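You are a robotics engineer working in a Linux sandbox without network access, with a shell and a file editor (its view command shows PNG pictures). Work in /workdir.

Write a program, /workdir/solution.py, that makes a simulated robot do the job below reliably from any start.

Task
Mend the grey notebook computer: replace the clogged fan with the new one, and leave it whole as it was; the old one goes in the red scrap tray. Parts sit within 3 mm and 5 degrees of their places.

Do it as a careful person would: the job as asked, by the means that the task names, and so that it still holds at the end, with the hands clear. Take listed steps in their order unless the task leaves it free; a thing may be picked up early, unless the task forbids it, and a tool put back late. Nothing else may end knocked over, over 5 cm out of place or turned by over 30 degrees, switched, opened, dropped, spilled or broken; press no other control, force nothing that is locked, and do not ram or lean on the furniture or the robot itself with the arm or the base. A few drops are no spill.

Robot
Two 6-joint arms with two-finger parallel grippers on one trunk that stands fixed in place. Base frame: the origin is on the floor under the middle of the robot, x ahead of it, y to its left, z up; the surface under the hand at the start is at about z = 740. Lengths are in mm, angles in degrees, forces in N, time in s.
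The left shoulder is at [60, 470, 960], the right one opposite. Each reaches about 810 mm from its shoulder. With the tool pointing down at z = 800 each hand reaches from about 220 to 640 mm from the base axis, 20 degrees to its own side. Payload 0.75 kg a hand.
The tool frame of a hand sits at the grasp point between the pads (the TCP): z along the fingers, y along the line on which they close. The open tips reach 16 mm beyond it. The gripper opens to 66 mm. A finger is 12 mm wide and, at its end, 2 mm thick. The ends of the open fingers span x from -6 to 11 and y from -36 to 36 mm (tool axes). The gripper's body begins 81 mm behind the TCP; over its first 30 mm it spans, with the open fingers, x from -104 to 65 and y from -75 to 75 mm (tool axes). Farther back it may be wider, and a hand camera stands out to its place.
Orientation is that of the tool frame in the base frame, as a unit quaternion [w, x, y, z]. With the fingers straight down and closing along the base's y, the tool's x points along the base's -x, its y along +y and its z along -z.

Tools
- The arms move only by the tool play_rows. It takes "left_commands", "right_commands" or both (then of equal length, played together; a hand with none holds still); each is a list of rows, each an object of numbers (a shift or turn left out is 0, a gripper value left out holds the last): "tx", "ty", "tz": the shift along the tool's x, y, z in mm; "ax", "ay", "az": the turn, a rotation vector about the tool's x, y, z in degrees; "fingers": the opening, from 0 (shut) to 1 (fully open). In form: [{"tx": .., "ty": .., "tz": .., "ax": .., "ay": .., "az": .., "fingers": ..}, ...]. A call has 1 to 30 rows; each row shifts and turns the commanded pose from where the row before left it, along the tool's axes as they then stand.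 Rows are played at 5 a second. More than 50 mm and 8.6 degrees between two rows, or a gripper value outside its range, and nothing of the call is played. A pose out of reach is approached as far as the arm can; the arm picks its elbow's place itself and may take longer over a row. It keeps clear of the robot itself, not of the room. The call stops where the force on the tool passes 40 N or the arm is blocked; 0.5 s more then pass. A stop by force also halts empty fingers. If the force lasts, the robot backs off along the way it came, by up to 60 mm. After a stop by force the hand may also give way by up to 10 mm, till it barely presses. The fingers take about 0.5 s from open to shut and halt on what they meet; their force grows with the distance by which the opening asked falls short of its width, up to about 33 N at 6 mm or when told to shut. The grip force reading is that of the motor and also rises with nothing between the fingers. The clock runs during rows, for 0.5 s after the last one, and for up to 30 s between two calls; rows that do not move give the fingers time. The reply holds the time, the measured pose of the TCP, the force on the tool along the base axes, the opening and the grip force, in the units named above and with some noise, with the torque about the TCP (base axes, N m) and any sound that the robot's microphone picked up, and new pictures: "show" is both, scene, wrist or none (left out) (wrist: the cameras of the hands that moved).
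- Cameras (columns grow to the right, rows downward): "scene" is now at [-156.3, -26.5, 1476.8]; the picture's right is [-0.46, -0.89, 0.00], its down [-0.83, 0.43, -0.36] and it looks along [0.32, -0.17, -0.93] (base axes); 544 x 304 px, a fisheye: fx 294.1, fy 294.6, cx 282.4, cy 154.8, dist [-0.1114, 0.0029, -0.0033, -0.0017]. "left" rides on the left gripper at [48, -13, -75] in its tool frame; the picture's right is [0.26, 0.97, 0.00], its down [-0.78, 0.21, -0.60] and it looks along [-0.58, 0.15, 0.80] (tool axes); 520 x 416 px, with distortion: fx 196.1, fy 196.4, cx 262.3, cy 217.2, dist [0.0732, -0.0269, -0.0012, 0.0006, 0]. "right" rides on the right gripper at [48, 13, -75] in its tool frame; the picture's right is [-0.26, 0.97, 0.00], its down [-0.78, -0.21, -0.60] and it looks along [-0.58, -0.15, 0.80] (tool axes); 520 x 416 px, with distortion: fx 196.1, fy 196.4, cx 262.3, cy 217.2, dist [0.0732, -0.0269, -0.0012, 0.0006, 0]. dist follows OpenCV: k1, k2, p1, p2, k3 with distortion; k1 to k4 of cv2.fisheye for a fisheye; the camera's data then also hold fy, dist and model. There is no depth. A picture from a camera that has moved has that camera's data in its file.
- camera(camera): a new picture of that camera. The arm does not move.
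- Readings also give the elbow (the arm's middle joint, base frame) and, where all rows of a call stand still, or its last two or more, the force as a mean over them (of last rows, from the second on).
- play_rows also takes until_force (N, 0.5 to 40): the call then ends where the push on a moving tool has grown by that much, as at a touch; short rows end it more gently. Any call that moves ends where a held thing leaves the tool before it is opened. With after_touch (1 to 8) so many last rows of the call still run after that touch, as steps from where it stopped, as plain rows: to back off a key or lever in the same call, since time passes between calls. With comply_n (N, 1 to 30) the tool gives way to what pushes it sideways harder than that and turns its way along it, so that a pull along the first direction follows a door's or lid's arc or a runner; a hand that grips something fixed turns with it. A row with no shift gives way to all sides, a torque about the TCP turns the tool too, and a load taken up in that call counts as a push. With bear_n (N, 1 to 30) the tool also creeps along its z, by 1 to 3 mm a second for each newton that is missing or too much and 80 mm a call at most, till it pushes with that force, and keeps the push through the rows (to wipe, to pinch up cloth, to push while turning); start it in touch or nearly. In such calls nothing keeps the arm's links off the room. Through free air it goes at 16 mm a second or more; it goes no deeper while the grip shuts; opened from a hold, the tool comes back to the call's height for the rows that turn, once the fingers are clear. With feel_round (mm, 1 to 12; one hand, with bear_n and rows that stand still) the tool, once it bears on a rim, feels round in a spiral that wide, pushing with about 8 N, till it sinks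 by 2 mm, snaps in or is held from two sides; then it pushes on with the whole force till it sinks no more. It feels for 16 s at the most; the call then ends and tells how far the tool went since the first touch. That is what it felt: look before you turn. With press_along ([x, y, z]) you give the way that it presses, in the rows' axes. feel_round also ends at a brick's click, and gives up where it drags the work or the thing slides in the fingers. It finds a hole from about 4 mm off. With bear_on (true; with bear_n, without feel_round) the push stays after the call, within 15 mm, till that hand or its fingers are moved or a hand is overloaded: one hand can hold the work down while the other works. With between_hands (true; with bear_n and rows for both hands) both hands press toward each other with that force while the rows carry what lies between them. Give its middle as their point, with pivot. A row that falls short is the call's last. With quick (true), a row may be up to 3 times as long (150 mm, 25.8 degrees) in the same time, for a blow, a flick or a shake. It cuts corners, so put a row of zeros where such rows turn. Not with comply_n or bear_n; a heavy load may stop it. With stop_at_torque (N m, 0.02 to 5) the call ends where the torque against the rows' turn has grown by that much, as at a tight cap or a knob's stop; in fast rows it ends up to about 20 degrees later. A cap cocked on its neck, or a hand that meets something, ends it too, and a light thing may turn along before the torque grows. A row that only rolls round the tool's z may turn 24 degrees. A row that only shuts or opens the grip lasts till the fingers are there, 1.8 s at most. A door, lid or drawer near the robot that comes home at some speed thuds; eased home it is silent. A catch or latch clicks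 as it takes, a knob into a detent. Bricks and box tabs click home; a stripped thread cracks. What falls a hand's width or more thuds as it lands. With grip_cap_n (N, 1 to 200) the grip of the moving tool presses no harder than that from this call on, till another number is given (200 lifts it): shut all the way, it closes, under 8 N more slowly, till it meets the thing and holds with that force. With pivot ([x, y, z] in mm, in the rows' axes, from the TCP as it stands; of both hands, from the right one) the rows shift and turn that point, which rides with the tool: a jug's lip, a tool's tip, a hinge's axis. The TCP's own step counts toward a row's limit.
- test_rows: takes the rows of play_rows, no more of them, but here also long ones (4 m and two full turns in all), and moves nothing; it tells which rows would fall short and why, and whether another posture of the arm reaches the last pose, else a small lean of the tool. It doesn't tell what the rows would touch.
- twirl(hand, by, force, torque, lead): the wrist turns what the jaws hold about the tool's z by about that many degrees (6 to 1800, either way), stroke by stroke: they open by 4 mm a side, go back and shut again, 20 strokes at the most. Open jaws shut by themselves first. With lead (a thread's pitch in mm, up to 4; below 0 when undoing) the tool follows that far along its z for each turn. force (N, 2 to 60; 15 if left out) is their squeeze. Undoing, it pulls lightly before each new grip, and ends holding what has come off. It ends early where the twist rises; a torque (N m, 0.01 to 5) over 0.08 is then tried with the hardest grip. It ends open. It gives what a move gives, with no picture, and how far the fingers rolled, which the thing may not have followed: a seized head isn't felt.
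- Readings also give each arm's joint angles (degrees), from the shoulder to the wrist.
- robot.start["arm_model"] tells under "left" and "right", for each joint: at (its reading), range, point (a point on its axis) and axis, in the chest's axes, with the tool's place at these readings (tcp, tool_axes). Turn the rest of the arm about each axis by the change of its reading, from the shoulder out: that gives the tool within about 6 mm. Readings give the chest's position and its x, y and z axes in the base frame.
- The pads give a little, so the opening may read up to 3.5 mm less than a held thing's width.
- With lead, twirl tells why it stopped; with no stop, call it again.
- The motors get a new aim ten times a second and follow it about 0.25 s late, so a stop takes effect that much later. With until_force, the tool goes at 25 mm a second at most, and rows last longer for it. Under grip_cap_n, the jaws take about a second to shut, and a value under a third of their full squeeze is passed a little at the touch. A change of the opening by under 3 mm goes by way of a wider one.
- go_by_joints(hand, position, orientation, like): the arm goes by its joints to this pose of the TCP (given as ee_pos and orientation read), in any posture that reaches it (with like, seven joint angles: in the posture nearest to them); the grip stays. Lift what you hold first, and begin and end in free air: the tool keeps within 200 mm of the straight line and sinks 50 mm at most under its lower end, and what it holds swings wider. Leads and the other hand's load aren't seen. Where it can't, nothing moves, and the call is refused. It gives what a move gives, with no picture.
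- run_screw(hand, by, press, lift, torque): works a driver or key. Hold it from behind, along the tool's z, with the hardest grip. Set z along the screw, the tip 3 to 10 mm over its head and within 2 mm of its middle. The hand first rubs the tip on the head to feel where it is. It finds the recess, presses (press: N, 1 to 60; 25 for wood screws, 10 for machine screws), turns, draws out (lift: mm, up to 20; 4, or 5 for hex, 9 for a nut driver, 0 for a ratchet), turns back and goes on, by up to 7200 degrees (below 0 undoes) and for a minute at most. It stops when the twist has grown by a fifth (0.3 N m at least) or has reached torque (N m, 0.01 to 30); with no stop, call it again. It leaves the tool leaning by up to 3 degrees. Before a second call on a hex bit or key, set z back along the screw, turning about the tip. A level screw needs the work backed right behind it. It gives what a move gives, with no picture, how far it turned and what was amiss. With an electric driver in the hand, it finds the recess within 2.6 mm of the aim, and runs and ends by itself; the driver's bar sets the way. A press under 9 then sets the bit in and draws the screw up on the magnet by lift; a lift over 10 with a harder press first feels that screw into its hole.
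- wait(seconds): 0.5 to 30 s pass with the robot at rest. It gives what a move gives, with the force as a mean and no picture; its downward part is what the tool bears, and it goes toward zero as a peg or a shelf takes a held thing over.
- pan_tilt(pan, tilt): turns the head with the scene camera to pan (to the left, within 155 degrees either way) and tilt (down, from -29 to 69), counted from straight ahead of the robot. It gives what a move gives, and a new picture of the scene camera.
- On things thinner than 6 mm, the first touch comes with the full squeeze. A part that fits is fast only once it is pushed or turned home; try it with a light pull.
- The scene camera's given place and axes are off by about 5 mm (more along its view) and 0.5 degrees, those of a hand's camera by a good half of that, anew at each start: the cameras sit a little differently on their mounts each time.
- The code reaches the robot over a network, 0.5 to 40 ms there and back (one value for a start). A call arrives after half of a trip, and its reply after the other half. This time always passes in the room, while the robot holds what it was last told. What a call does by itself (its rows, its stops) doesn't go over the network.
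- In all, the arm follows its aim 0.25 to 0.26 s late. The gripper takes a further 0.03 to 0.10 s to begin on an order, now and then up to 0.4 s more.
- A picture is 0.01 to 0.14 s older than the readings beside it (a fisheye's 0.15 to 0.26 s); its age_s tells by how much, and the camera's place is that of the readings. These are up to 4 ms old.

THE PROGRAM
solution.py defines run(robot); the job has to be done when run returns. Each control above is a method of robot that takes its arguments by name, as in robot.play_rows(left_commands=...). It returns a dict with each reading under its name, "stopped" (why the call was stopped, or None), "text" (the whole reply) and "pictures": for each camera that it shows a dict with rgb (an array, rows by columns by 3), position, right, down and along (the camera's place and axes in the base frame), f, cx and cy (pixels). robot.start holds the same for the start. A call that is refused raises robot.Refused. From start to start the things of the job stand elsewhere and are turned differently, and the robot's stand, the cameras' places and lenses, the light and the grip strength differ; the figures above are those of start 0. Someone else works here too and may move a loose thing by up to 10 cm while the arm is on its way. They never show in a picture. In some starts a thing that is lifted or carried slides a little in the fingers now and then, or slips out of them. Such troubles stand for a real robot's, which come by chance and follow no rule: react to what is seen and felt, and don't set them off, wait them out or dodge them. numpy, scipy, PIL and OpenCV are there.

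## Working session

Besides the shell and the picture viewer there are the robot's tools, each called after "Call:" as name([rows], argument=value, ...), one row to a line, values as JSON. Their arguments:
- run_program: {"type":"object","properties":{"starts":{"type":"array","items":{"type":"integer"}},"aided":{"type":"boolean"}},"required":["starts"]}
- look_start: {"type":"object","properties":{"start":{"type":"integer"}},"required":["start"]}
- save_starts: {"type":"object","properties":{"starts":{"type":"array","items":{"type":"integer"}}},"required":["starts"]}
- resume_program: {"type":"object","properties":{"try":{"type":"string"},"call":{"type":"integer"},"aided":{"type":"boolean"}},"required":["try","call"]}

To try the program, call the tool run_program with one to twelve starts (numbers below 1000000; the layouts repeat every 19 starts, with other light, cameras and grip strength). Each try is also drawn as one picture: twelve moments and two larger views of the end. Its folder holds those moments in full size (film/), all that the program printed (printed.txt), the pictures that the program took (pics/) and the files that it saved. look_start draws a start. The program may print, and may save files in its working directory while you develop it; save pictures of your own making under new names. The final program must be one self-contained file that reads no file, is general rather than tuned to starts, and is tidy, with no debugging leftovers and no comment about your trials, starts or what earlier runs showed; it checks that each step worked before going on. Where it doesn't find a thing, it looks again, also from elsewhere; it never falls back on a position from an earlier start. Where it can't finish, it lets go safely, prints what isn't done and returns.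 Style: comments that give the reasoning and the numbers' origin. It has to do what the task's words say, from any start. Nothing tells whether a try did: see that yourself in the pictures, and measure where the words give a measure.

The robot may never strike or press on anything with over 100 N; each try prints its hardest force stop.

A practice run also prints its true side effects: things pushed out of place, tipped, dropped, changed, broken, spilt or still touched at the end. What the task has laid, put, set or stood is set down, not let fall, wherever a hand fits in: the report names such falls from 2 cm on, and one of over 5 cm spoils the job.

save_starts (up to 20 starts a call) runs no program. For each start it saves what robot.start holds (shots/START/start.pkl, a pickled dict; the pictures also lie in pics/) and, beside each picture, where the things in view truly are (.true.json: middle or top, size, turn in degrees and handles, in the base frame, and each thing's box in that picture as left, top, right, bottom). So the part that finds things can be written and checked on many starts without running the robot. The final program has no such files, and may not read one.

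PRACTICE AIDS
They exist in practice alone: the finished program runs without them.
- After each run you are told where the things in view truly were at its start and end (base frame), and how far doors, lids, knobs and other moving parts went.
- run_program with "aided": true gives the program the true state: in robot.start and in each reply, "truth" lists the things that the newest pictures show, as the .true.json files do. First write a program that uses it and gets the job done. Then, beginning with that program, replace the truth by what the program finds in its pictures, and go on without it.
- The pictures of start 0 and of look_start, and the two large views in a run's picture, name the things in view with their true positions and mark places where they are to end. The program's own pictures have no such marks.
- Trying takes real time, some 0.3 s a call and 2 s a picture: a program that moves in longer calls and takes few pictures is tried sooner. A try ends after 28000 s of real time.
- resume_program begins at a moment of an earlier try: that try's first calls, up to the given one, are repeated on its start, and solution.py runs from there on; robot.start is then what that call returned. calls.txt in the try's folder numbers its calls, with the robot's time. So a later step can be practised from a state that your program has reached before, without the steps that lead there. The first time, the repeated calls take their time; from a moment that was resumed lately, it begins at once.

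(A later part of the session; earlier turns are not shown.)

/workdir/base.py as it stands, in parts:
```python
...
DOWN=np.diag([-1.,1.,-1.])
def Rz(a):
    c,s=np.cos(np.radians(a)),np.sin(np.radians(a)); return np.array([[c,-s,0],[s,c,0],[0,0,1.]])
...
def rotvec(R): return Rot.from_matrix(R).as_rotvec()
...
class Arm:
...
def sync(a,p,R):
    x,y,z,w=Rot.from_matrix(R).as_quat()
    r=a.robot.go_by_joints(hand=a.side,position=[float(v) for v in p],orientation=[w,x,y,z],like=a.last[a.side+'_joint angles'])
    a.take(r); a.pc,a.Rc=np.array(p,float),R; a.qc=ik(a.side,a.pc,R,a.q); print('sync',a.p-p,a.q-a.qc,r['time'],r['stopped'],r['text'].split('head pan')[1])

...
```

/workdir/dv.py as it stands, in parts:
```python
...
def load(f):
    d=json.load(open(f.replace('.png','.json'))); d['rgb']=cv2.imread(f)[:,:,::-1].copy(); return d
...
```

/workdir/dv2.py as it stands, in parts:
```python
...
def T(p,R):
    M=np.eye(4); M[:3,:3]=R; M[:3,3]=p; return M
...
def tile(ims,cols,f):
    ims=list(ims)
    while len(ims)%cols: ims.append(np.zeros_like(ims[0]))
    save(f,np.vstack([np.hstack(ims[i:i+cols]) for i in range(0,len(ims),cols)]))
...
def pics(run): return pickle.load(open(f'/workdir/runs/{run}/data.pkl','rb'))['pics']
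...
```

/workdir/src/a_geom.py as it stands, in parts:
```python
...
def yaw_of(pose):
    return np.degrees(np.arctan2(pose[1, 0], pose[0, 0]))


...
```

View /workdir/start0/pics/000_scene.png

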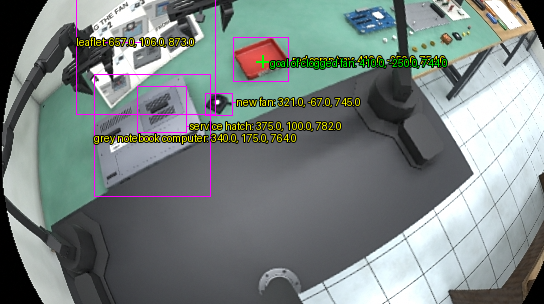

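```bash
cd /workdir; rm -f obs_nb.pkl; cat solution.py | sed -n '85,200p'; cat dv.py; cat mont.py; python -c "
from dv2 import *
for r in ['008_start0','005_start0','009_start1']:
    print(r,[(i,p['tag'],p['side']) for i,p in enumerate(pics(r))])
print(pics('009_start1')[0]['truth'])
"; cat runs/008_start0/printed.txt | head -80
```

```text
PICS=[]
def dump():
    pickle.dump(dict(log=LOG,pics=PICS),open('data.pkl','wb'))
def truth(r,name):
    t=r['truth']; t=t['things'] if isinstance(t,dict) else t
    for x in t:
        if x['name']==name and 'centre' in x: return np.array(x['centre']),x['yaw']
def sync(a,p,R):
    x,y,z,w=Rot.from_matrix(R).as_quat()
    r=a.robot.go_by_joints(hand=a.side,position=[float(v) for v in p],orientation=[w,x,y,z],like=a.last[a.side+'_joint angles'])
    a.take(r); a.pc,a.Rc=np.array(p,float),R; a.qc=ik(a.side,a.pc,R,a.q)

def down(a,xy,O,z0,z1,step=2,fmax=9):
    z=z0
    while z>z1:
        z-=step; a.move([xy[0],xy[1],z],O,learn=False); F=a.last[a.side+'_contact_force']; print('  ',z,a.p,F)
        if F[2]>fmax: break
def run(robot):
    L=Arm(robot,'left'); R=Arm(robot,'right')
    r=robot.pan_tilt(pan=0,tilt=52); PICS.append(dict(r['pictures']['scene'],side='scene',tag='scene',truth=r['truth']))
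    h,_=truth(r,'service hatch'); f,_=truth(r,'new fan'); t,_=truth(r,'red scrap tray')
    sync(L,[330,330,1000],DOWN); sync(R,[330,-330,1000],DOWN)
    r=robot.camera(camera='scene'); PICS.append(dict(r['pictures']['scene'],side='scene',tag='scene2',truth=r['truth']))
    for a,p,O in ((L,[330,h[1]+330,830],Rz(90)@Ry(30)@DOWN),(R,[300,min(t[1]-100,-350),850],Rz(-30)@Ry(20)@DOWN)):
        a.go(p,O,tries=1)
        for w in (66,40,12,66):
            a.grip(w); a.pic('finger')
    for d,y,tl in [((-40,80,130),0,10),((-10,0,60),0,0),((-10,0,25),0,-10),((-10,0,60),0,0),((0,0,60),90,10),((0,0,30),90,10),((0,0,100),90,10),((-100,100,40),90,0),((-100,-20,40),0,0),((-60,200,100),-60,0)]:
        L.go(h+d,Rz(y)@Ry(tl)@DOWN,tries=1); L.pic('nb')
    L.go([330,400,950],DOWN,tries=1)
    for p,y,tl in [(f+[-30,-20,150],0,0),(f+[-30,-20,80],45,0),(f+[-30,-20,60],90,-10),([280,-40,840],90,0),([280,-40,840],0,0),([280,-40,840],-60,0),(t+[0,0,100],0,0)]:
        R.go(p,Rz(y)@Ry(tl)@DOWN,tries=1); R.pic('fan')
    dump()
import numpy as np, cv2, json, glob, pickle
from scipy.spatial.transform import Rotation as Rot
np.set_printoptions(precision=2,suppress=True,linewidth=200)
def load(f):
    d=json.load(open(f.replace('.png','.json'))); d['rgb']=cv2.imread(f)[:,:,::-1].copy(); return d
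def KD(d): return np.array([[d['f'],0,d['cx']],[0,d['fy'],d['cy']],[0,0,1]]),np.array(d['dist'],float)
def pose(d): return np.array(d['position'],float),Rot.from_matrix(np.stack([d['right'],d['down'],d['along']],1)).as_matrix()
def proj(d,P,X):
    c=(X-P[0])@P[1]; x=c[...,0]/c[...,2]; y=c[...,1]/c[...,2]; k1,k2,p1,p2,_=d['dist']; r=np.minimum(x*x+y*y,3.2); g=1+k1*r+k2*r*r
    u=np.stack([d['f']*(x*g+2*p1*x*y+p2*(r+2*x*x))+d['cx'],d['fy']*(y*g+p1*(r+2*y*y)+2*p2*x*y)+d['cy']],-1)
    u[c[...,2]<1]=-1e4
    return u
def ortho(d,P,x0,x1,y0,y1,z,s):
    xs=np.arange(x1,x0,-1/s); ys=np.arange(y1,y0,-1/s)
    X=np.stack([*np.meshgrid(xs,ys,indexing='ij'),np.full((len(xs),len(ys)),z)],-1)
    u=proj(d,P,X).astype(np.float32); return cv2.remap(d['rgb'],u[...,0],u[...,1],cv2.INTER_CUBIC)
def gridify(im,x0,x1,y0,y1,s,step=10,org=(0,0)):
    im=im.copy(); ov=im.copy()
    for x in np.arange(np.ceil((x0-org[0])/step)*step,x1-org[0],step):
        r=int(round((x1-x-org[0])*s)); cv2.line(ov,(0,r),(im.shape[1],r),(255,255,0)); cv2.putText(im,'%d'%x,(0,r),0,.35,(255,0,0));cv2.putText(ov,'%d'%x,(0,r),0,.35,(255,0,0))
    for y in np.arange(np.ceil((y0-org[1])/step)*step,y1-org[1],step):
        c=int(round((y1-y-org[1])*s)); cv2.line(ov,(c,0),(c,im.shape[0]),(255,255,0)); cv2.putText(im,'%d'%y,(c-8,10),0,.35,(255,0,0));cv2.putText(ov,'%d'%y,(c-8,10),0,.35,(255,0,0))
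    return cv2.addWeighted(im,.75,ov,.25,0)
def save(f,im): cv2.imwrite(f,im[:,:,::-1])
def pnp(d,X,u):
    K,D=KD(d); P=pose(d); r=cv2.Rodrigues(P[1].T)[0]; t=(-P[1].T@P[0]).reshape(3,1)
    ok,r,t=cv2.solvePnP(np.array(X,float),np.array(u,float),K,D,r,t,True); R=cv2.Rodrigues(r)[0].T
    return (-R@t).ravel(),R
import sys
from PIL import Image, ImageDraw
def mont(files,out,cols=3,scale=1.0,rot=False):
    ims=[Image.open(f).convert('RGB') for f in files]
    if rot: ims=[i.rotate(180) for i in ims]
    ims=[i.resize((int(i.width*scale),int(i.height*scale)),Image.BICUBIC) for i in ims]
    w=max(i.width for i in ims); h=max(i.height for i in ims)
    W=Image.new('RGB',(w*cols,h*((len(ims)+cols-1)//cols)))
    for k,i in enumerate(ims):
        ImageDraw.Draw(i).text((3,3),files[k].split('/')[-1],fill=(255,255,0))
        W.paste(i,(w*(k%cols),h*(k//cols)))
    W.save(out)
if __name__=='__main__':
    mont(sys.argv[5:],sys.argv[1],int(sys.argv[2]),float(sys.argv[3]),sys.argv[4]=='r')
008_start0 [(0, '', 'left'), (1, '', 'left'), (2, '', 'left'), (3, '', 'left'), (4, '', 'left'), (5, '', 'left'), (6, '', 'left'), (7, '', 'left'), (8, '', 'left'), (9, '', 'right'), (10, '', 'right'), (11, '', 'left'), (12, '', 'left'), (13, '', 'left'), (14, '', 'left'), (15, '', 'left'), (16, '', 'left'), (17, '', 'left'), (18, '', 'left'), (19, '', 'left'), (20, '', 'left'), (21, '', 'left'), (22, '', 'left'), (23, '', 'left'), (24, '', 'left'), (25, '', 'left'), (26, '', 'left'), (27, '', 'left'), (28, '', 'left'), (29, '', 'left'), (30, '', 'left'), (31, '', 'left'), (32, '', 'left'), (33, '', 'left'), (34, '', 'left')]
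005_start0 [(0, '', 'left'), (1, '', 'left'), (2, '', 'left'), (3, '', 'left'), (4, '', 'left'), (5, '', 'left'), (6, '', 'left'), (7, '', 'left'), (8, '', 'left'), (9, '', 'left'), (10, '', 'left'), (11, '', 'left'), (12, '', 'left'), (13, '', 'left'), (14, '', 'left'), (15, '', 'left'), (16, '', 'left'), (17, '', 'left'), (18, '', 'left'), (19, '', 'left'), (20, '', 'left'), (21, '', 'left'), (22, '', 'right'), (23, '', 'right')]
009_start1 [(0, 'scene', 'scene'), (1, 'scene2', 'scene'), (2, 'finger', 'left'), (3, 'finger', 'left'), (4, 'finger', 'left'), (5, 'finger', 'left'), (6, 'finger', 'right'), (7, 'finger', 'right'), (8, 'finger', 'right'), (9, 'finger', 'right'), (10, 'nb', 'left'), (11, 'nb', 'left'), (12, 'nb', 'left'), (13, 'nb', 'left'), (14, 'nb', 'left'), (15, 'nb', 'left'), (16, 'nb', 'left'), (17, 'nb', 'left'), (18, 'nb', 'left'), (19, 'nb', 'left'), (20, 'fan', 'right'), (21, 'fan', 'right'), (22, 'fan', 'right'), (23, 'fan', 'right'), (24, 'fan', 'right'), (25, 'fan', 'right'), (26, 'fan', 'right')]
[{'name': 'new fan', 'centre': [305.0, -166.0, 745.0], 'size': [78.0, 54.0, 11.0], 'yaw': 157.0, 'tilt': 0, 'foot_top_z': [740.0, 751.0]}, {'name': 'service hatch', 'centre': [375.0, 50.0, 782.0], 'size': [134.0, 106.0, 13.0], 'yaw': -90.0, 'tilt': 0, 'foot_top_z': [775.0, 788.0]}, {'name': 'red scrap tray', 'top': [410.0, -300.0, 744.0], 'size': [132.0, 112.0], 'yaw': -90.0}, {'name': 'grey notebook computer', 'centre': [340.0, 125.0, 764.0], 'size': [350.0, 244.0, 48.0], 'yaw': -90.0, 'tilt': 0, 'foot_top_z': [740.0, 788.0]}, {'name': 'red scrap tray', 'centre': [410.0, -300.0, 754.0], 'size': [140.0, 120.0, 28.0], 'yaw': -90.0, 'tilt': 0, 'foot_top_z': [740.0, 768.0]}, {'name': 'leaflet', 'centre': [647.0, -54.0, 873.0], 'size': [420.0, 193.0, 265.0],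 'yaw': -75.0, 'tilt': 0, 'foot_top_z': [740.0, 1005.0]}]
sync [-1.7  3.4 -4.9] [-0.17  0.08  0.92  0.18 -0.55  0.07] 113.6 None , tilt: [9.9, 50.0]
sync [-2.1 -5.9 -4.8] [-0.24  0.09  0.84 -0.14  0.46 -0.31] 114.7 None , tilt: [9.9, 50.0]
left grip 30.0 0.1 [365.3 102.9 835. ]
left [366  99 800] errs [-0.3  1.  -1.8] [-0.5  1.3 -3.6] [-0.1  1.  -2.5] rot [0.24 0.24 0.32] F [1.3, -1.3, -2.3] w 30.0
   788 [365.3 100.2 787.4] [1.2, -1.7, 2.0]
   786 [365.8  99.8 785.2] [-4.1, 5.5, 2.4]
   784 [365.9  99.5 783.8] [-3.4, 4.3, 1.9]
   782 [366.3  99.  781.9] [-2.6, 3.4, 2.5]
   780 [366.2  99.5 780.5] [2.4, -2.5, 8.0]
   778 [366.7  99.1 780.5] [-2.8, 5.4, 8.3]
   776 [366.7  98.8 780.4] [-1.4, 2.8, 13.4]
HEARD : pop ['head pan, tilt', 'heard']
left grip 9.1 33.0 [366.9  98.4 780.5]
2 [366.5  98.9 781. ] [0.6, 0.2, -2.4] 9.0
4 [366.3  98.9 782. ] [1.8, -0.9, -3.7] 9.0
8 [366.6  99.1 784.1] [4.5, -3.7, -4.0] 9.0
14 [363.8 100.  789.4] [1.5, -0.2, -3.6] 9.0
30 [363.4 100.  805.6] [0.6, -0.8, -4.9] 9.0
left [300 160 900] errs [ 0.5 -0.2 -4. ] [-0.4  0.8 -1.7] [-0.6  0.  -0.5] rot [0.   0.   0.16] F [-0.2, 0.0, -4.5] w 8.8
right [300  20 850] errs [ 0.  -2.4 -1.9] [ 0.3 -1.5 -1.4] [-0.7 -0.8 -1.5] rot [-0.13 -0.07  0.15] F [-2.1, -3.4, 1.2] w 66.0
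right [300  90 860] errs [-1.  -2.1 -3.9] [-0.4 -1.  -2. ] [ 0.1  0.  -0.1] rot [-0.15 -0.09  0.13] F [-1.1, -1.8, -3.0] w 66.0
right [ 300 -150  950] errs [-0.9 -1.1  0.1] [ 0.7 -0.4 -0.1] rot [ 0.    0.   -0.23] F [-2.3, -5.2, -1.3] w 66.0
left [270 200 820] errs [0.5 1.1 1. ] [0.4 1.1 0. ] [ 1.2  0.6 -0.1] rot [-0.08 -0.08  0.16] F [-1.8, 3.3, 1.8] w 8.8
   804 [270.4 201.2 805.1] [1.6, -0.6, 2.9]
   802 [270.8 201.  802.3] [-1.7, 3.1, 2.8]
   800 [270.6 200.5 800.2] [-2.5, 3.9, 1.8]
   798 [269.7 201.3 797.3] [-0.1, 0.4, 2.8]
   796 [270.3 200.6 795.8] [0.0, -1.1, 2.5]
   794 [269.9 200.8 794.3] [-0.4, 1.0, 10.2]
left grip 29.8 0.0 [269.  200.9 794.7]
left [270 200 830] errs [-1.2 -0.7  1.4] [ 0.1 -1.1  0.3] [-0.3 -0.4 -0.5] rot [0.08 0.08 0.  ] F [-2.8, 3.6, -0.6] w 29.6
left grip 65.8 0.0 [269.8 199.6 829.5]
left [387  99 840] errs [-2.1  1.2 -4.3] [-0.7  0.4 -2. ] [-1.1  1.4 -3.3] rot [0.46 0.34 0.11] F [5.0, -6.3, -1.7] w 65.8
left [387  99 800] errs [-0.8  1.3 -1.3] [-0.3 -0.2 -0.9] rot [ 0.   -0.11  0.  ] F [0.9, -0.1, -2.8] w 65.8
   781 [388.8  98.7 779. ] [-4.9, 5.5, 2.3]
   778 [389.7  97.9 776.5] [-1.9, 2.6, 2.4]
   775 [389.9  99.  773.6] [-2.5, 3.5, 1.6]
   772 [389.2  99.8 769.8] [-2.6, 0.7, 5.8]
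   769 [390.2  98.6 769.7] [-6.3, 6.7, 5.9]
   766 [390.4  98.4 769.6] [-1.5, 2.4, 10.8]
left grip 52.7 33.1 [390.8  97.7 769.4]
2 [390.1  99.2 770. ] [9.9, -9.5, -4.2] 52.7
4 [390.2  99.2 770.4] [1.8, -1.4, -4.7] 52.7
8 [390.1  99.2 773.8] [1.5, -2.2, -4.7] 52.7
14 [390.3  98.9 779.3] [0.9, -0.3, -4.2] 52.7
30 [389.2  99.1 795.6] [3.1, -3.6, -3.8] 52.7
70 [388.4  99.  836.3] [-0.4, 0.2, -3.6] 52.7
left [280 100 830] errs [ 0.9  0.1 -1. ] [ 0.3  0.5 -0.7] rot [0.23 0.34 0.  ] F [3.6, -7.6, -2.1] w 52.7
   804 [277.7 101.5 802.8] [1.0, -0.7, 2.0]
   802 [279.1 100.9 801.1] [-3.1, 3.5, 0.5]
   800 [278.9 102.2 797.9] [0.5, -1.5, 1.5]
   798 [280.  100.1 797.9] [-3.7, 6.1, 1.2]
   796 [279.2 101.3 794.7] [0.7, 0.1, 14.6]
left grip 66.3 0.1 [279.4 101.6 794.9]
left [280 100 840] errs [ 1.1 -0.9  0. ] [-1.   0.3  0.6] [-0.4  0.  -0.8] rot [-0.11 -0.11  0.  ] F [-2.8, 4.3, 2.2] w 66.3
left [355. 100. 862.] errs [-1.1  0.3 -1.8] rot [ 0.06 -0.18 -0.25] F [-6.9, 5.0, 0.4] w 66.3
left [365. 100. 822.] errs [-0.8 -0.1 -2.6] rot [0.39 0.02 0.13] F [-7.8, 5.7, 1.2] w 66.3
left [375. 100. 812.] errs [-1.2  1.  -1.5] rot [-0.11  0.34  0.  ] F [4.8, -5.2, -1.7] w 66.3
left [375. 100. 812.] errs [-1.2 -0.1  0.5] rot [ 0.19 -0.17 -0.23] F [1.1, -0.4, -3.1] w 66.3
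left [375. 100. 812.] errs [-1.  -1.7  2.5] rot [-0.16  0.    0.16] F [0.0, -1.6, -2.3] w 66.3
left [375. 100. 832.] errs [-0.7  0.5  0.9] rot [-0.1  -0.45 -0.13] F [4.6, -4.0, -2.9] w 66.3
left [375. 100. 822.] errs [-0.8 -0.1  0.2] rot [ 0.11 -0.11  0.46] F [-4.5, 5.8, 1.6] w 66.3
left [375. 100. 822.] errs [-0.9 -1.3 -0.6] rot [ 0.09  0.21 -0.13] F [-2.0, 2.7, 2.0] w 66.3
left [375. 100. 822.] errs [-0.6  0.  -1.4] rot [ 0.08  0.08 -0.08] F [5.6, -6.6, -2.6] w 66.3
left [375. 100. 842.] errs [ 0.4  0.8 -1.1] [-0.2  0.7 -0.5] rot [0.11 0.11 0.11] F [-4.4, 6.2, 0.1] w 66.3
```

```bash
cd /workdir; python -c "
from dv2 import *
P=pics('008_start0')
ims=[]
for i in (0,2,5,7,12,14,17,20,23):
    im=(255*(P[i]['rgb']/255.)**.75).astype(np.uint8).copy(); cv2.putText(im,str(i),(3,14),0,.5,(255,255,0)); ims.append(im)
tile(ims,3,'pics/o.png')
for i,p in enumerate(P): print(i,p['side'],p['p'],round(p['w']),round(yaw_of(T(p['p'],p['R']))),[(t['name'][:7],t.get('centre'),t['yaw']) for t in p['truth'] if t['name'] in('fan clamp','clogged fan')])
"
```

```text
0 left [365.9 100.  797.5] 30 -90 [('fan cla', [367.0, 100.0, 769.0], -90.0), ('clogged', [383.0, 100.0, 758.0], -90.0)]
1 left [366.7  98.8 780.4] 29 -90 [('fan cla', [367.0, 100.0, 769.0], -90.0), ('clogged', [383.0, 99.0, 758.0], -90.0)]
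2 left [366.9  98.4 780.5] 9 -90 [('fan cla', [367.0, 100.0, 769.0], -91.0), ('clogged', [383.0, 99.0, 758.0], -90.0)]
3 left [366.5  98.9 781. ] 9 -90 [('fan cla', [367.0, 100.0, 770.0], -91.0), ('clogged', [383.0, 99.0, 758.0], -90.0)]
4 left [366.3  98.9 782. ] 9 -90 [('fan cla', [367.0, 100.0, 771.0], -91.0), ('clogged', [383.0, 99.0, 758.0], -90.0)]
5 left [366.6  99.1 784.1] 9 -90 [('fan cla', [367.0, 100.0, 773.0], -91.0), ('clogged', [383.0, 99.0, 758.0], -90.0)]
6 left [363.8 100.  789.4] 9 -90 [('fan cla', [364.0, 101.0, 779.0], -91.0), ('clogged', [383.0, 99.0, 758.0], -90.0)]
7 left [363.4 100.  805.6] 9 -90 [('fan cla', [364.0, 101.0, 795.0], -91.0), ('clogged', [383.0, 99.0, 758.0], -90.0)]
8 left [299.4 160.  899.5] 9 -90 [('fan cla', [300.0, 161.0, 889.0], -91.0), ('clogged', [383.0, 99.0, 758.0], -90.0)]
9 right [299.3  19.2 848.5] 66 -90 [('fan cla', [300.0, 160.0, 891.0], -91.0), ('clogged', [383.0, 99.0, 758.0], -90.0)]
10 right [300.1  90.  859.9] 66 -90 [('fan cla', [301.0, 159.0, 892.0], -91.0), ('clogged', [383.0, 99.0, 758.0], -90.0)]
11 left [269.9 200.8 794.3] 9 -90 [('fan cla', [270.0, 202.0, 784.0], -92.0), ('clogged', [383.0, 99.0, 758.0], -90.0)]
12 left [269.  200.9 794.7] 30 -90 [('fan cla', [270.0, 202.0, 783.0], -92.0), ('clogged', [383.0, 99.0, 758.0], -90.0)]
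13 left [269.7 199.6 829.5] 30 -90 [('fan cla', [270.0, 202.0, 783.0], -92.0), ('clogged', [383.0, 99.0, 758.0], -90.0)]
14 left [385.9 100.4 836.7] 66 -180 [('fan cla', [270.0, 202.0, 783.0], -92.0), ('clogged', [383.0, 99.0, 758.0], -90.0)]
15 left [386.7  98.8 799.1] 66 180 [('fan cla', [270.0, 202.0, 783.0], -92.0), ('clogged', [383.0, 99.0, 758.0], -90.0)]
16 left [390.4  98.4 769.6] 66 180 [('fan cla', [270.0, 202.0, 783.0], -92.0), ('clogged', [383.0, 99.0, 758.0], -90.0)]
17 left [390.8  97.7 769.4] 53 180 [('fan cla', [270.0, 202.0, 783.0], -92.0), ('clogged', [383.0, 99.0, 759.0], -91.0)]
18 left [390.1  99.2 770. ] 53 -179 [('fan cla', [270.0, 202.0, 783.0], -92.0), ('clogged', [383.0, 100.0, 759.0], -90.0)]
19 left [390.2  99.2 770.4] 53 -179 [('fan cla', [270.0, 202.0, 783.0], -92.0), ('clogged', [383.0, 100.0, 759.0], -90.0)]
20 left [390.1  99.2 773.8] 53 -179 [('fan cla', [270.0, 202.0, 783.0], -92.0), ('clogged', [383.0, 100.0, 763.0], -90.0)]
21 left [390.3  98.9 779.3] 53 -180 [('fan cla', [270.0, 202.0, 783.0], -92.0), ('clogged', [383.0, 100.0, 768.0], -90.0)]
22 left [389.2  99.1 795.6] 53 -180 [('fan cla', [270.0, 202.0, 783.0], -92.0), ('clogged', [382.0, 100.0, 785.0], -91.0)]
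23 left [388.4  99.  836.3] 53 180 [('fan cla', [270.0, 202.0, 783.0], -92.0), ('clogged', [381.0, 100.0, 825.0], -91.0)]
24 left [279.2 101.3 794.7] 53 180 [('fan cla', [270.0, 202.0, 783.0], -92.0), ('clogged', [272.0, 103.0, 784.0], -91.0)]
25 left [279.6 100.  839.2] 66 -180 [('fan cla', [270.0, 202.0, 783.0], -92.0), ('clogged', [272.0, 103.0, 783.0], -91.0)]
26 left [353.9 100.3 860.2] 66 180 [('fan cla', [270.0, 202.0, 783.0], -92.0), ('clogged', [272.0, 103.0, 783.0], -91.0)]
27 left [364.2  99.9 819.4] 66 -180 [('fan cla', [270.0, 202.0, 783.0], -92.0), ('clogged', [272.0, 103.0, 783.0], -91.0)]
28 left [373.8 101.  810.5] 66 180 [('fan cla', [270.0, 202.0, 783.0], -92.0), ('clogged', [272.0, 103.0, 783.0], -91.0)]
29 left [373.8  99.9 812.5] 66 -135 [('fan cla', [270.0, 202.0, 783.0], -92.0), ('clogged', [272.0, 103.0, 783.0], -91.0)]
30 left [374.   98.3 814.5] 66 -90 [('fan cla', [270.0, 202.0, 783.0], -92.0), ('clogged', [272.0, 103.0, 783.0], -91.0)]
31 left [374.3 100.5 832.9] 66 -90 [('fan cla', [270.0, 202.0, 783.0], -92.0), ('clogged', [272.0, 103.0, 783.0], -91.0)]
32 left [374.2  99.9 822.2] 66 -180 [('fan cla', [270.0, 202.0, 783.0], -92.0), ('clogged', [272.0, 103.0, 783.0], -91.0)]
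33 left [374.1  98.7 821.4] 66 135 [('fan cla', [270.0, 202.0, 783.0], -92.0), ('clogged', [272.0, 103.0, 783.0], -91.0)]
34 left [374.4 100.  820.6] 66 90 [('fan cla', [270.0, 202.0, 783.0], -92.0), ('clogged', [272.0, 103.0, 783.0], -91.0)]
```

View /workdir/pics/o.png

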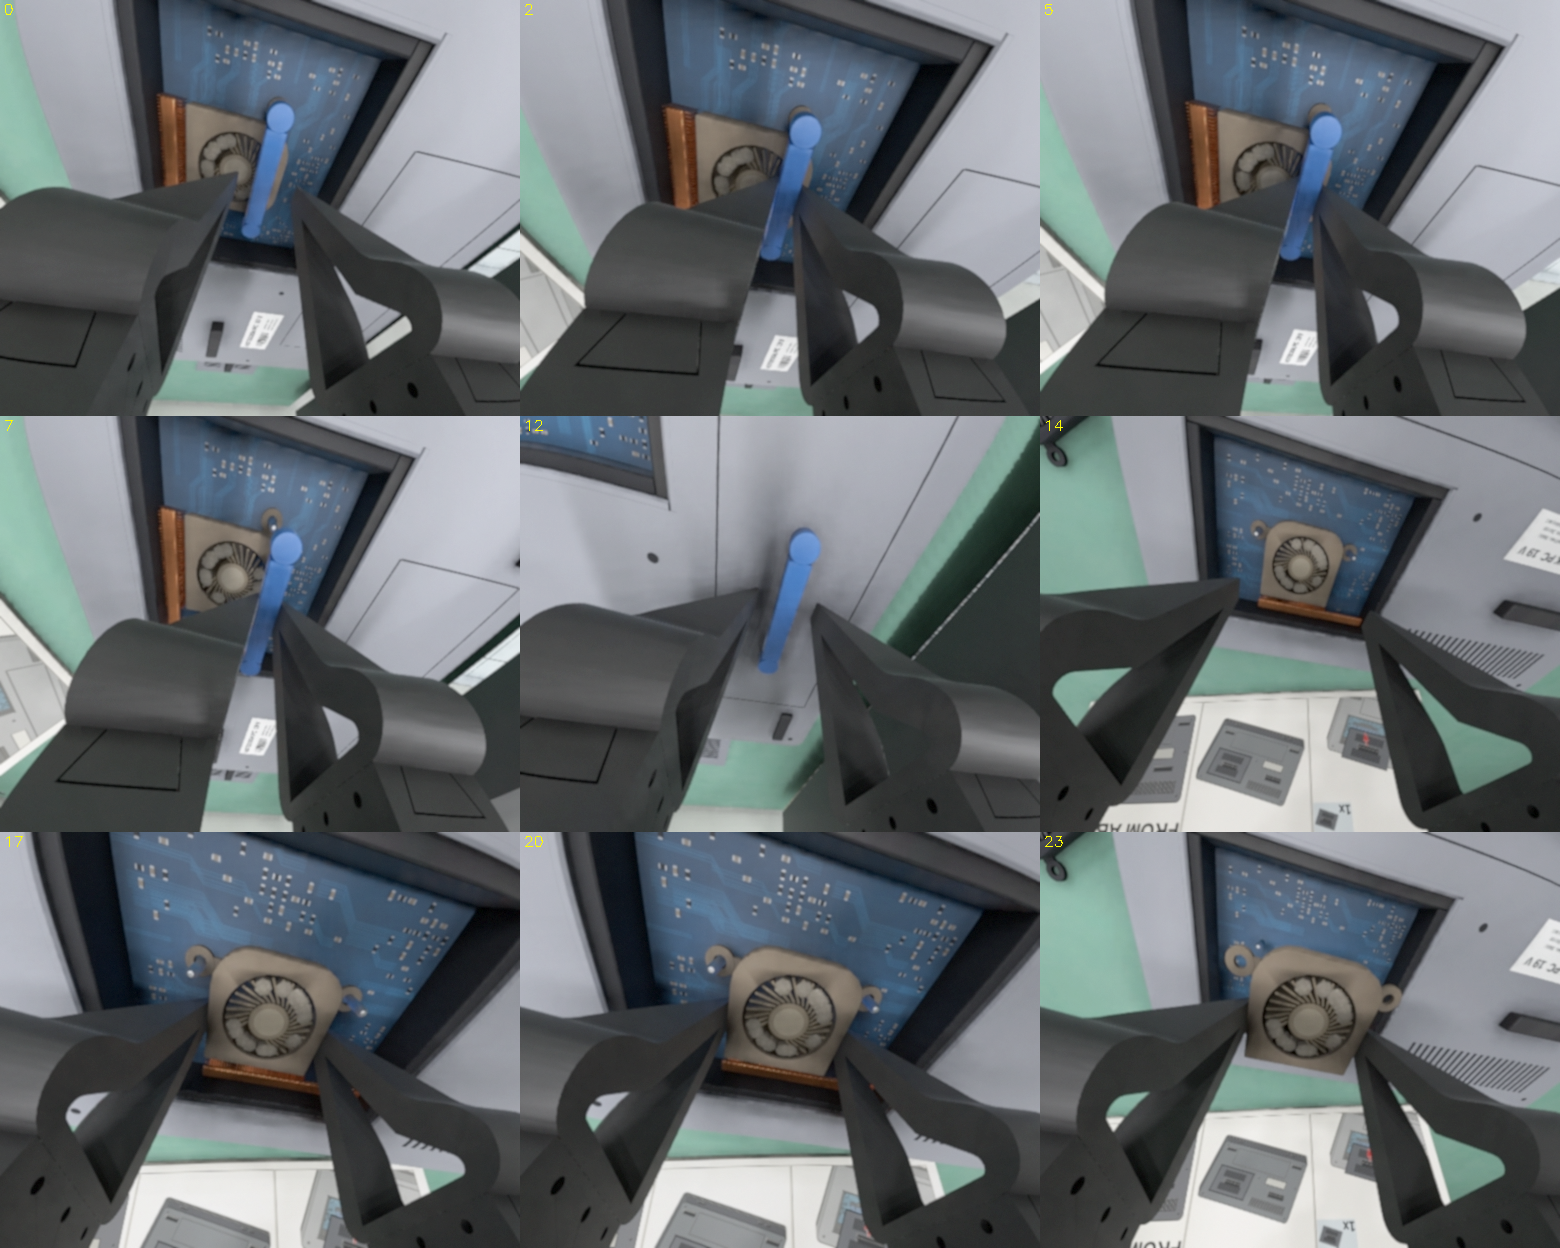

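```bash
cd /workdir; python -c "
from dv2 import *
ims=[]
for r,ii in (('009_start1',(20,21,22)),('009_start4',(21,22,26)),('009_start17',(20,22,23))):
  P=pics(r)
  for i in ii:
    im=(255*(P[i]['rgb']/255.)**.75).astype(np.uint8).copy(); cv2.putText(im,r+' '+str(i),(3,14),0,.5,(255,255,0)); ims.append(im)
tile(ims,3,'pics/o.png')
"
```

```text
(no output)
```

View /workdir/pics/o.png

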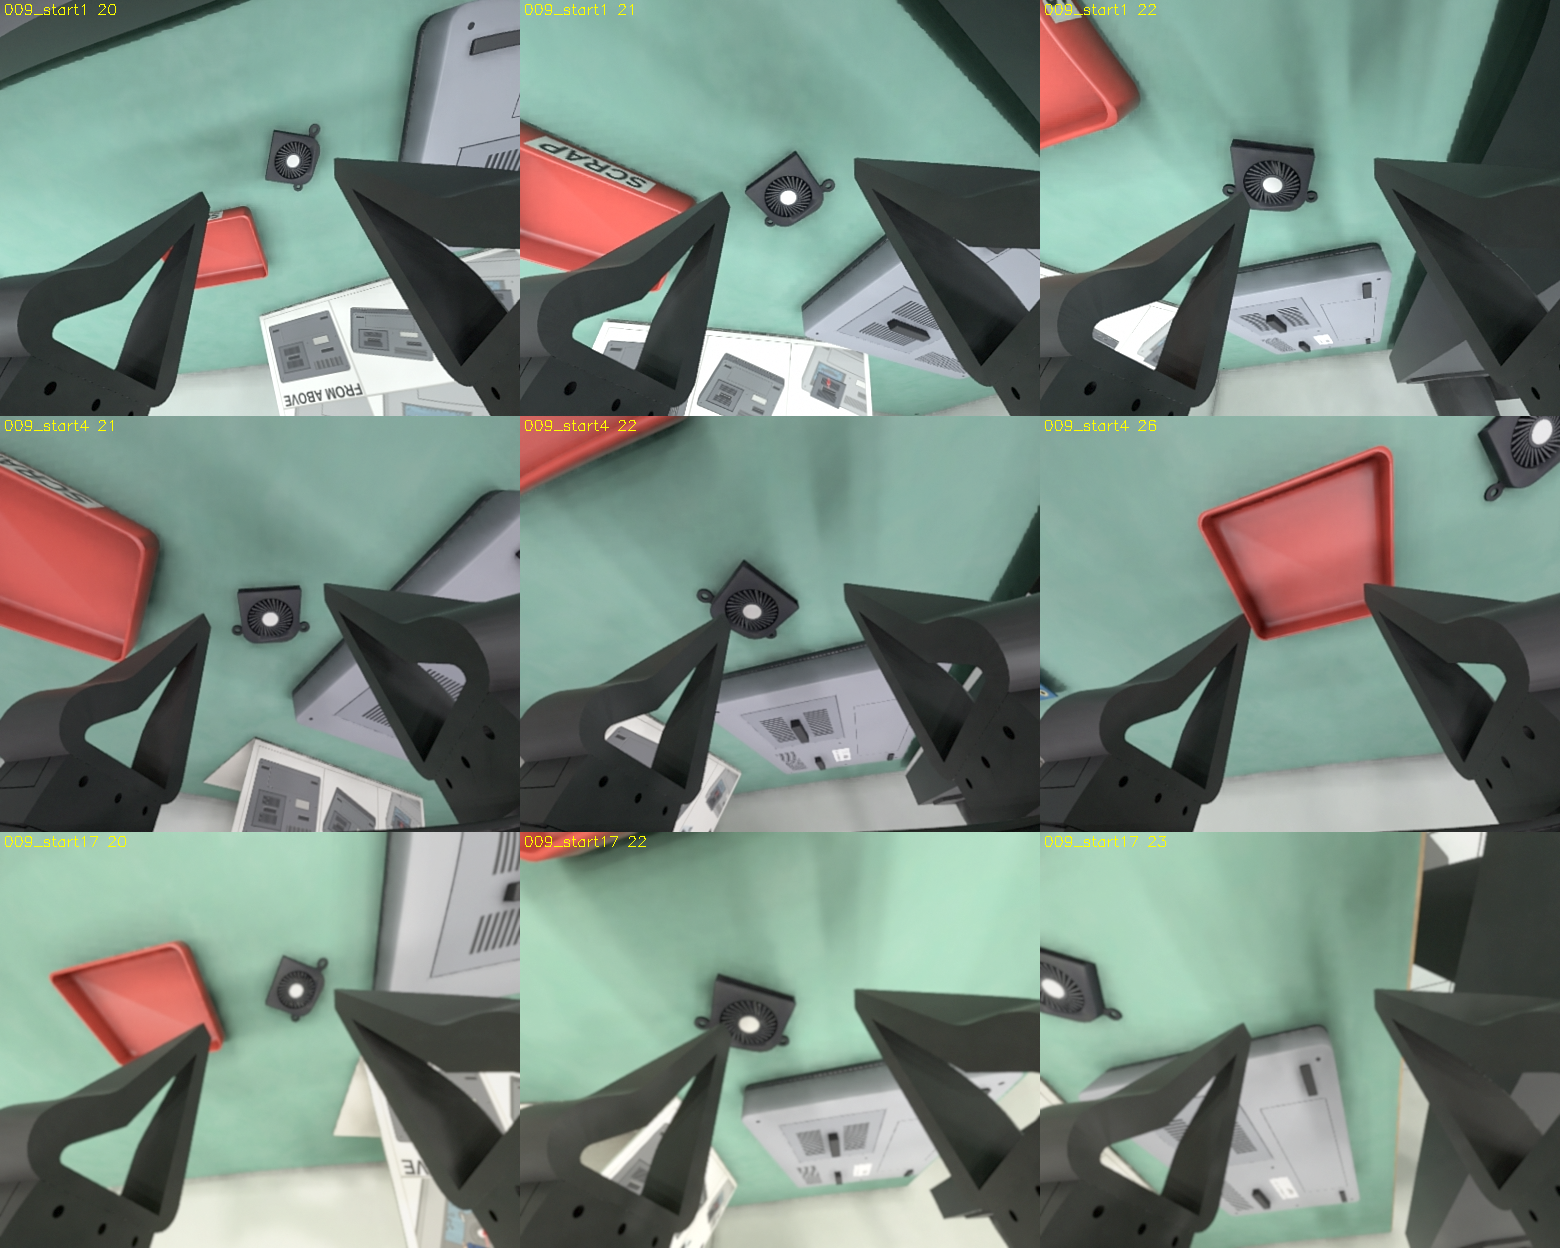

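```bash
cd /workdir; python - <<'E'
import pickle
for s in range(0,19,3):
    d=pickle.load(open(f'shots/{s}/start.pkl','rb'))
    print(s,d['chest position'],d['chest axes'],d['left_ee_pos'],d['right_ee_pos'],d['head pan, tilt'],d['arm_model']['left']['joints'][1] if 'joints' in d['arm_model']['left'] else '')
print(d['arm_model']); print(d.keys())
import json,glob
for s in range(19):
    T={}
    for f in glob.glob(f'shots/{s}/pics/*.true.json'):
        t=json.load(open(f)); t=t['things'] if isinstance(t,dict) else t
        for x in t:
            if 'centre' in x: T[x['name']]=(x['centre'][:2],x['yaw'])
    print(s,[(k[:6],v) for k,v in sorted(T.items()) if k!='service hatch'])
E
cat base.py > solution.py; cat >> solution.py <<'E'
def run(robot):
    L=Arm(robot,'left'); R=Arm(robot,'right')
    sync(L,[330,400,1000],DOWN); sync(R,[330,-400,1000],DOWN)
    def test(a,p,O):
        p=np.array(p,float); t=a.Rc.T@(p-a.pc); v=np.degrees(rotvec(a.Rc.T@O))
        return robot.test_rows(**{a.side+'_commands':[dict(zip(('tx','ty','tz','ax','ay','az'),map(float,np.r_[t,v])))]})
    r=test(R,[300,-200,760],DOWN); print(r)
    r=test(R,[150,-200,760],DOWN); print(r)
    r=test(R,[600,0,760],DOWN); print(r)
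    r=test(R,[300,-200,760],Rz(-170)@DOWN); print(r)
    for y in (-200,-30):
      for yaw in (-90,0,90,179):
        for x in (180,210,240):
            r=test(R,[x,y,757],Rz(yaw)@DOWN); print(y,yaw,x,r['text'][:200])
E
```

```text
0 [0.1, -0.0, 959.9] [[1.0, -0.0002, 0.0], [0.0002, 1.0, 0.0], [0.0, 0.0, 1.0]] [369.9, 196.0, 1005.2] [339.4, -99.4, 1020.6] [-27.6, 68.8] 
3 [0.1, 0.1, 959.9] [[1.0, -0.0002, 0.0], [0.0002, 1.0, 0.0], [0.0, 0.0, 1.0]] [393.8, 290.8, 1014.4] [350.6, -45.2, 961.5] [5.4, 52.7] 
6 [-0.1, -0.2, 959.9] [[1.0, -0.0002, 0.0], [0.0002, 1.0, 0.0], [0.0, 0.0, 1.0]] [351.9, 40.8, 999.2] [344.5, -236.9, 1040.6] [1.0, 68.8] 
9 [-0.1, 0.0, 959.8] [[1.0, 0.0, 0.0], [0.0, 1.0, 0.0], [0.0, 0.0, 1.0]] [329.3, 258.5, 1064.7] [348.7, -57.4, 961.3] [18.1, 68.8] 
12 [-0.1, -0.1, 960.0] [[1.0, 0.0, 0.0], [0.0, 1.0, 0.0], [0.0, 0.0, 1.0]] [325.3, 140.5, 1048.6] [324.1, -142.4, 1000.4] [-25.4, 30.5] 
15 [-0.1, -0.1, 960.0] [[1.0, -0.0002, 0.0], [0.0002, 1.0, 0.0], [0.0, 0.0, 1.0]] [333.6, 118.8, 1033.6] [271.9, -101.4, 1061.8] [-7.4, 45.3] 
18 [-0.1, -0.0, 960.1] [[1.0, -0.0002, 0.0], [0.0002, 1.0, 0.0], [0.0, 0.0, 1.0]] [357.0, 218.4, 1051.5] [383.8, -166.3, 989.2] [-20.3, 45.6] 
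{'left': {'at': [40.24, 6.15, 0.0, 83.94, 0.01, 90.55, 40.08], 'range': [[-175.0, 175.0], [-104.0, 70.0], [0.0, 0.0], [2.0, 178.0], [-175.0, 175.0], [-105.0, 126.0], [-175.0, 175.0]], 'point': [[60.0, 470.0, -48.1], [60.0, 470.0, 0.0], [60.0, 470.0, 0.0], [129.7, 411.0, 291.9], [282.4, 281.8, 291.6], [358.7, 217.2, 291.4], [357.8, 217.9, 186.6]], 'axis': [[0.0, 0.0, -1.0], [0.646, 0.7633, 0.0], [0.0, 0.0, 0.0], [0.646, 0.7633, 0.0], [-0.7633, 0.646, 0.0017], [0.646, 0.7633, -0.0002], [0.0087, -0.0071, 0.9999]], 'slides': [False, False, False, False, False, False, False], 'tcp': [357.1, 218.6, 91.6], 'tool_axes': [[-1.0, 0.002, 0.0079], [0.0021, 1.0, 0.0071], [-0.0079, 0.0071, -0.9999]]}, 'right': {'at': [43.18, 17.85, 0.0, 79.47, -0.05, 83.35, 43.12], 'range': [[-175.0, 175.0], [-104.0, 70.0], [0.0, 0.0], [2.0, 178.0], [-175.0, 175.0], [-105.0, 126.0], [-175.0, 175.0]], 'point': [[60.0, -470.0, -48.0], [60.0, -470.0, 0.0], [60.0, -470.0, 0.0], [168.4, -368.3, 267.3], [313.0, -232.5, 241.8], [385.4, -164.6, 229.0], [384.5, -165.6, 124.3]], 'axis': [[0.0, 0.0, 1.0], [-0.6843, 0.7292, 0.0], [0.0, 0.0, 0.0], [-0.6843, 0.7292, 0.0], [0.7232, 0.6788, -0.1275], [-0.6844, 0.7291, -0.0009], [-0.008, -0.0088, -0.9999]], 'slides': [False, False, False, False, False, False, False], 'tcp': [383.8, -166.4, 29.3], 'tool_axes': [[-1.0, -0.0004, 0.0072], [-0.0005, 1.0, -0.0087], [-0.0072, -0.0088, -0.9999]]}}
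dict_keys(['stopped', 'text', 'time', 'left_ee_pos', 'left_orientation', 'left_contact_force', 'left_ft_torque', 'left_width', 'left_grasp_force', 'left_joint angles', 'left_elbow', 'right_ee_pos', 'right_orientation', 'right_contact_force', 'right_ft_torque', 'right_width', 'right_grasp_force', 'right_joint angles', 'right_elbow', 'chest position', 'chest axes', 'head pan, tilt', 'pictures', 'arm_model'])
0 [('grey n', ([340.0, 175.0], -90.0)), ('leafle', ([657.0, 106.0], -75.0)), ('new fa', ([321.0, -67.0], 34.0)), ('red sc', ([410.0, -250.0], -90.0))]
1 [('grey n', ([340.0, 125.0], -90.0)), ('leafle', ([647.0, -54.0], -75.0)), ('new fa', ([305.0, -166.0], 157.0)), ('red sc', ([410.0, -300.0], -90.0))]
2 [('grey n', ([340.0, 275.0], -90.0)), ('leafle', ([653.0, 164.0], -79.0)), ('new fa', ([322.0, 45.0], -168.0)), ('red sc', ([410.0, -150.0], -90.0))]
3 [('grey n', ([340.0, 225.0], -90.0)), ('leafle', ([686.0, 244.0], -98.0)), ('new fa', ([274.0, -18.0], 155.0)), ('red sc', ([410.0, -200.0], -90.0))]
4 [('grey n', ([340.0, 175.0], -90.0)), ('leafle', ([682.0, 209.0], -95.0)), ('new fa', ([370.0, -79.0], 122.0)), ('red sc', ([410.0, -250.0], -90.0))]
5 [('grey n', ([340.0, 175.0], -90.0)), ('leafle', ([677.0, 58.0], -86.0)), ('new fa', ([238.0, -133.0], -148.0)), ('red sc', ([410.0, -250.0], -90.0))]
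6 [('grey n', ([340.0, 75.0], -90.0)), ('leafle', ([613.0, 46.0], -80.0)), ('new fa', ([257.0, -189.0], 36.0)), ('red sc', ([410.0, -350.0], -90.0))]
7 [('grey n', ([340.0, 175.0], -90.0)), ('leafle', ([648.0, 157.0], -98.0)), ('new fa', ([375.0, -108.0], 153.0)), ('red sc', ([410.0, -250.0], -90.0))]
8 [('grey n', ([340.0, 75.0], -90.0)), ('leafle', ([611.0, 110.0], -86.0)), ('new fa', ([456.0, -211.0], -45.0)), ('red sc', ([410.0, -350.0], -90.0))]
9 [('grey n', ([340.0, 225.0], -90.0)), ('leafle', ([662.0, 131.0], -100.0)), ('new fa', ([440.0, -62.0], 12.0)), ('red sc', ([410.0, -200.0], -90.0))]
10 [('grey n', ([340.0, 225.0], -90.0)), ('leafle', ([654.0, 108.0], -85.0)), ('new fa', ([445.0, -37.0], -28.0)), ('red sc', ([410.0, -200.0], -90.0))]
11 [('grey n', ([390.0, 225.0], -90.0)), ('leafle', ([717.0, 188.0], -94.0)), ('new fa', ([480.0, -38.0], -162.0)), ('red sc', ([460.0, -200.0], -90.0))]
12 [('grey n', ([390.0, 125.0], -90.0)), ('new fa', ([336.0, -156.0], -77.0)), ('red sc', ([460.0, -300.0], -90.0))]
13 [('grey n', ([340.0, 175.0], -90.0)), ('leafle', ([679.0, 121.0], -103.0)), ('new fa', ([468.0, -79.0], -5.0)), ('red sc', ([410.0, -250.0], -90.0))]
14 [('grey n', ([340.0, 175.0], -90.0)), ('leafle', ([660.0, 26.0], -109.0)), ('new fa', ([303.0, -74.0], 14.0)), ('red sc', ([410.0, -250.0], -90.0))]
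15 [('grey n', ([440.0, 125.0], -90.0)), ('leafle', ([721.0, 166.0], -87.0)), ('new fa', ([514.0, -136.0], 58.0)), ('red sc', ([510.0, -300.0], -90.0))]
16 [('grey n', ([390.0, 225.0], -90.0)), ('new fa', ([532.0, -18.0], 78.0)), ('red sc', ([460.0, -200.0], -90.0))]
17 [('grey n', ([390.0, 175.0], -90.0)), ('leafle', ([722.0, 177.0], -103.0)), ('new fa', ([472.0, -83.0], 147.0)), ('red sc', ([460.0, -250.0], -90.0))]
18 [('grey n', ([440.0, 175.0], -90.0)), ('new fa', ([517.0, -105.0], -93.0)), ('red sc', ([510.0, -250.0], -90.0))]
```

Call:
run_program(starts=[6], aided=true)

```text
start 6: the program ran to its end; ended at 3 s after 30 calls; force stops 0; side effects: none; picture: runs/010_start6/film.png
truly, at the start (base frame, mm): new fan middle [257.0, -189.0, 745.0], turned 36.0 degrees; service hatch middle [375.0, 0.0, 782.0], turned -90.0 degrees; red scrap tray top [410.0, -350.0, 744.0], turned -90.0 degrees; grey notebook computer middle [340.0, 75.0, 764.0], turned -90.0 degrees; leaflet middle [613.0, 46.0, 873.0], turned -80.0 degrees; red scrap tray middle [410.0, -350.0, 754.0], turned -90.0 degrees
truly, at the end (base frame, mm): new fan middle [257.0, -189.0, 745.0], turned 36.0 degrees; service hatch middle [375.0, 0.0, 782.0], turned -90.0 degrees; red scrap tray top [410.0, -350.0, 744.0], turned -90.0 degrees; red scrap tray middle [410.0, -350.0, 754.0], turned -90.0 degrees; grey notebook computer middle [340.0, 75.0, 764.0], turned -90.0 degrees
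d 27.0 degrees; no clear posture reaches the last pose from here)
-200 90 210 right hand would fall short: row 1 (row 1: the arm would meet the robot's body; short by 70.0 mm and 18.0 degrees; no clear posture reaches the last pose from here)
-200 90 240 right hand would fall short: row 1 (row 1: the arm would meet the robot's body; short by 10.0 mm and 3.0 degrees; no clear posture reaches the last pose from here; it does with the tool turned by [-11
-200 179 180 right hand would fall short: row 1 (row 1: the arm would meet the robot's body; short by 95.0 mm and 49.0 degrees; no clear posture reaches the last pose from here)
-200 179 210 every row is in reach
-200 179 240 every row is in reach
-30 -90 180 right hand would fall short: row 1 (row 1: the arm would meet the robot's body; short by 137.0 mm and 27.0 degrees; no clear posture reaches the last pose from here)
-30 -90 210 right hand would fall short: row 1 (row 1: the arm would meet the robot's body; short by 95.0 mm and 18.0 degrees; no clear posture reaches the last pose from here)
-30 -90 240 right hand would fall short: row 1 (row 1: the arm would meet the robot's body; short by 14.0 mm and 3.0 degrees; no clear posture reaches the last pose from here; it does with the tool turned by [0.0
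-30 0 180 right hand would fall short: row 1 (row 1: the arm would meet the robot's body; short by 70.0 mm and 0.0 degrees; no clear posture reaches the last pose from here)
-30 0 210 right hand would fall short: row 1 (row 1: the arm would meet the robot's body; short by 19.0 mm and 0.0 degrees; no clear posture reaches the last pose from here; it does with the tool turned by [0.0
-30 0 240 every row is in reach
-30 90 180 right hand would fall short: row 1 (row 1: the arm would meet the robot's body; short by 137.0 mm and 27.0 degrees; no clear posture reaches the last pose from here)
-30 90 210 right hand would fall short: row 1 (row 1: the arm would meet the robot's body; short by 95.0 mm and 18.0 degrees; no clear posture reaches the last pose from here)
-30 90 240 right hand would fall short: row 1 (row 1: the arm would meet the robot's body; short by 14.0 mm and 3.0 degrees; no clear posture reaches the last pose from here; it does with the tool turned by [-11
-30 179 180 right hand would fall short: row 1 (row 1: the arm would meet the robot's body; short by 127.0 mm and 49.0 degrees; no clear posture reaches the last pose from here)
-30 179 210 every row is in reach
-30 179 240 every row is in reach
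```

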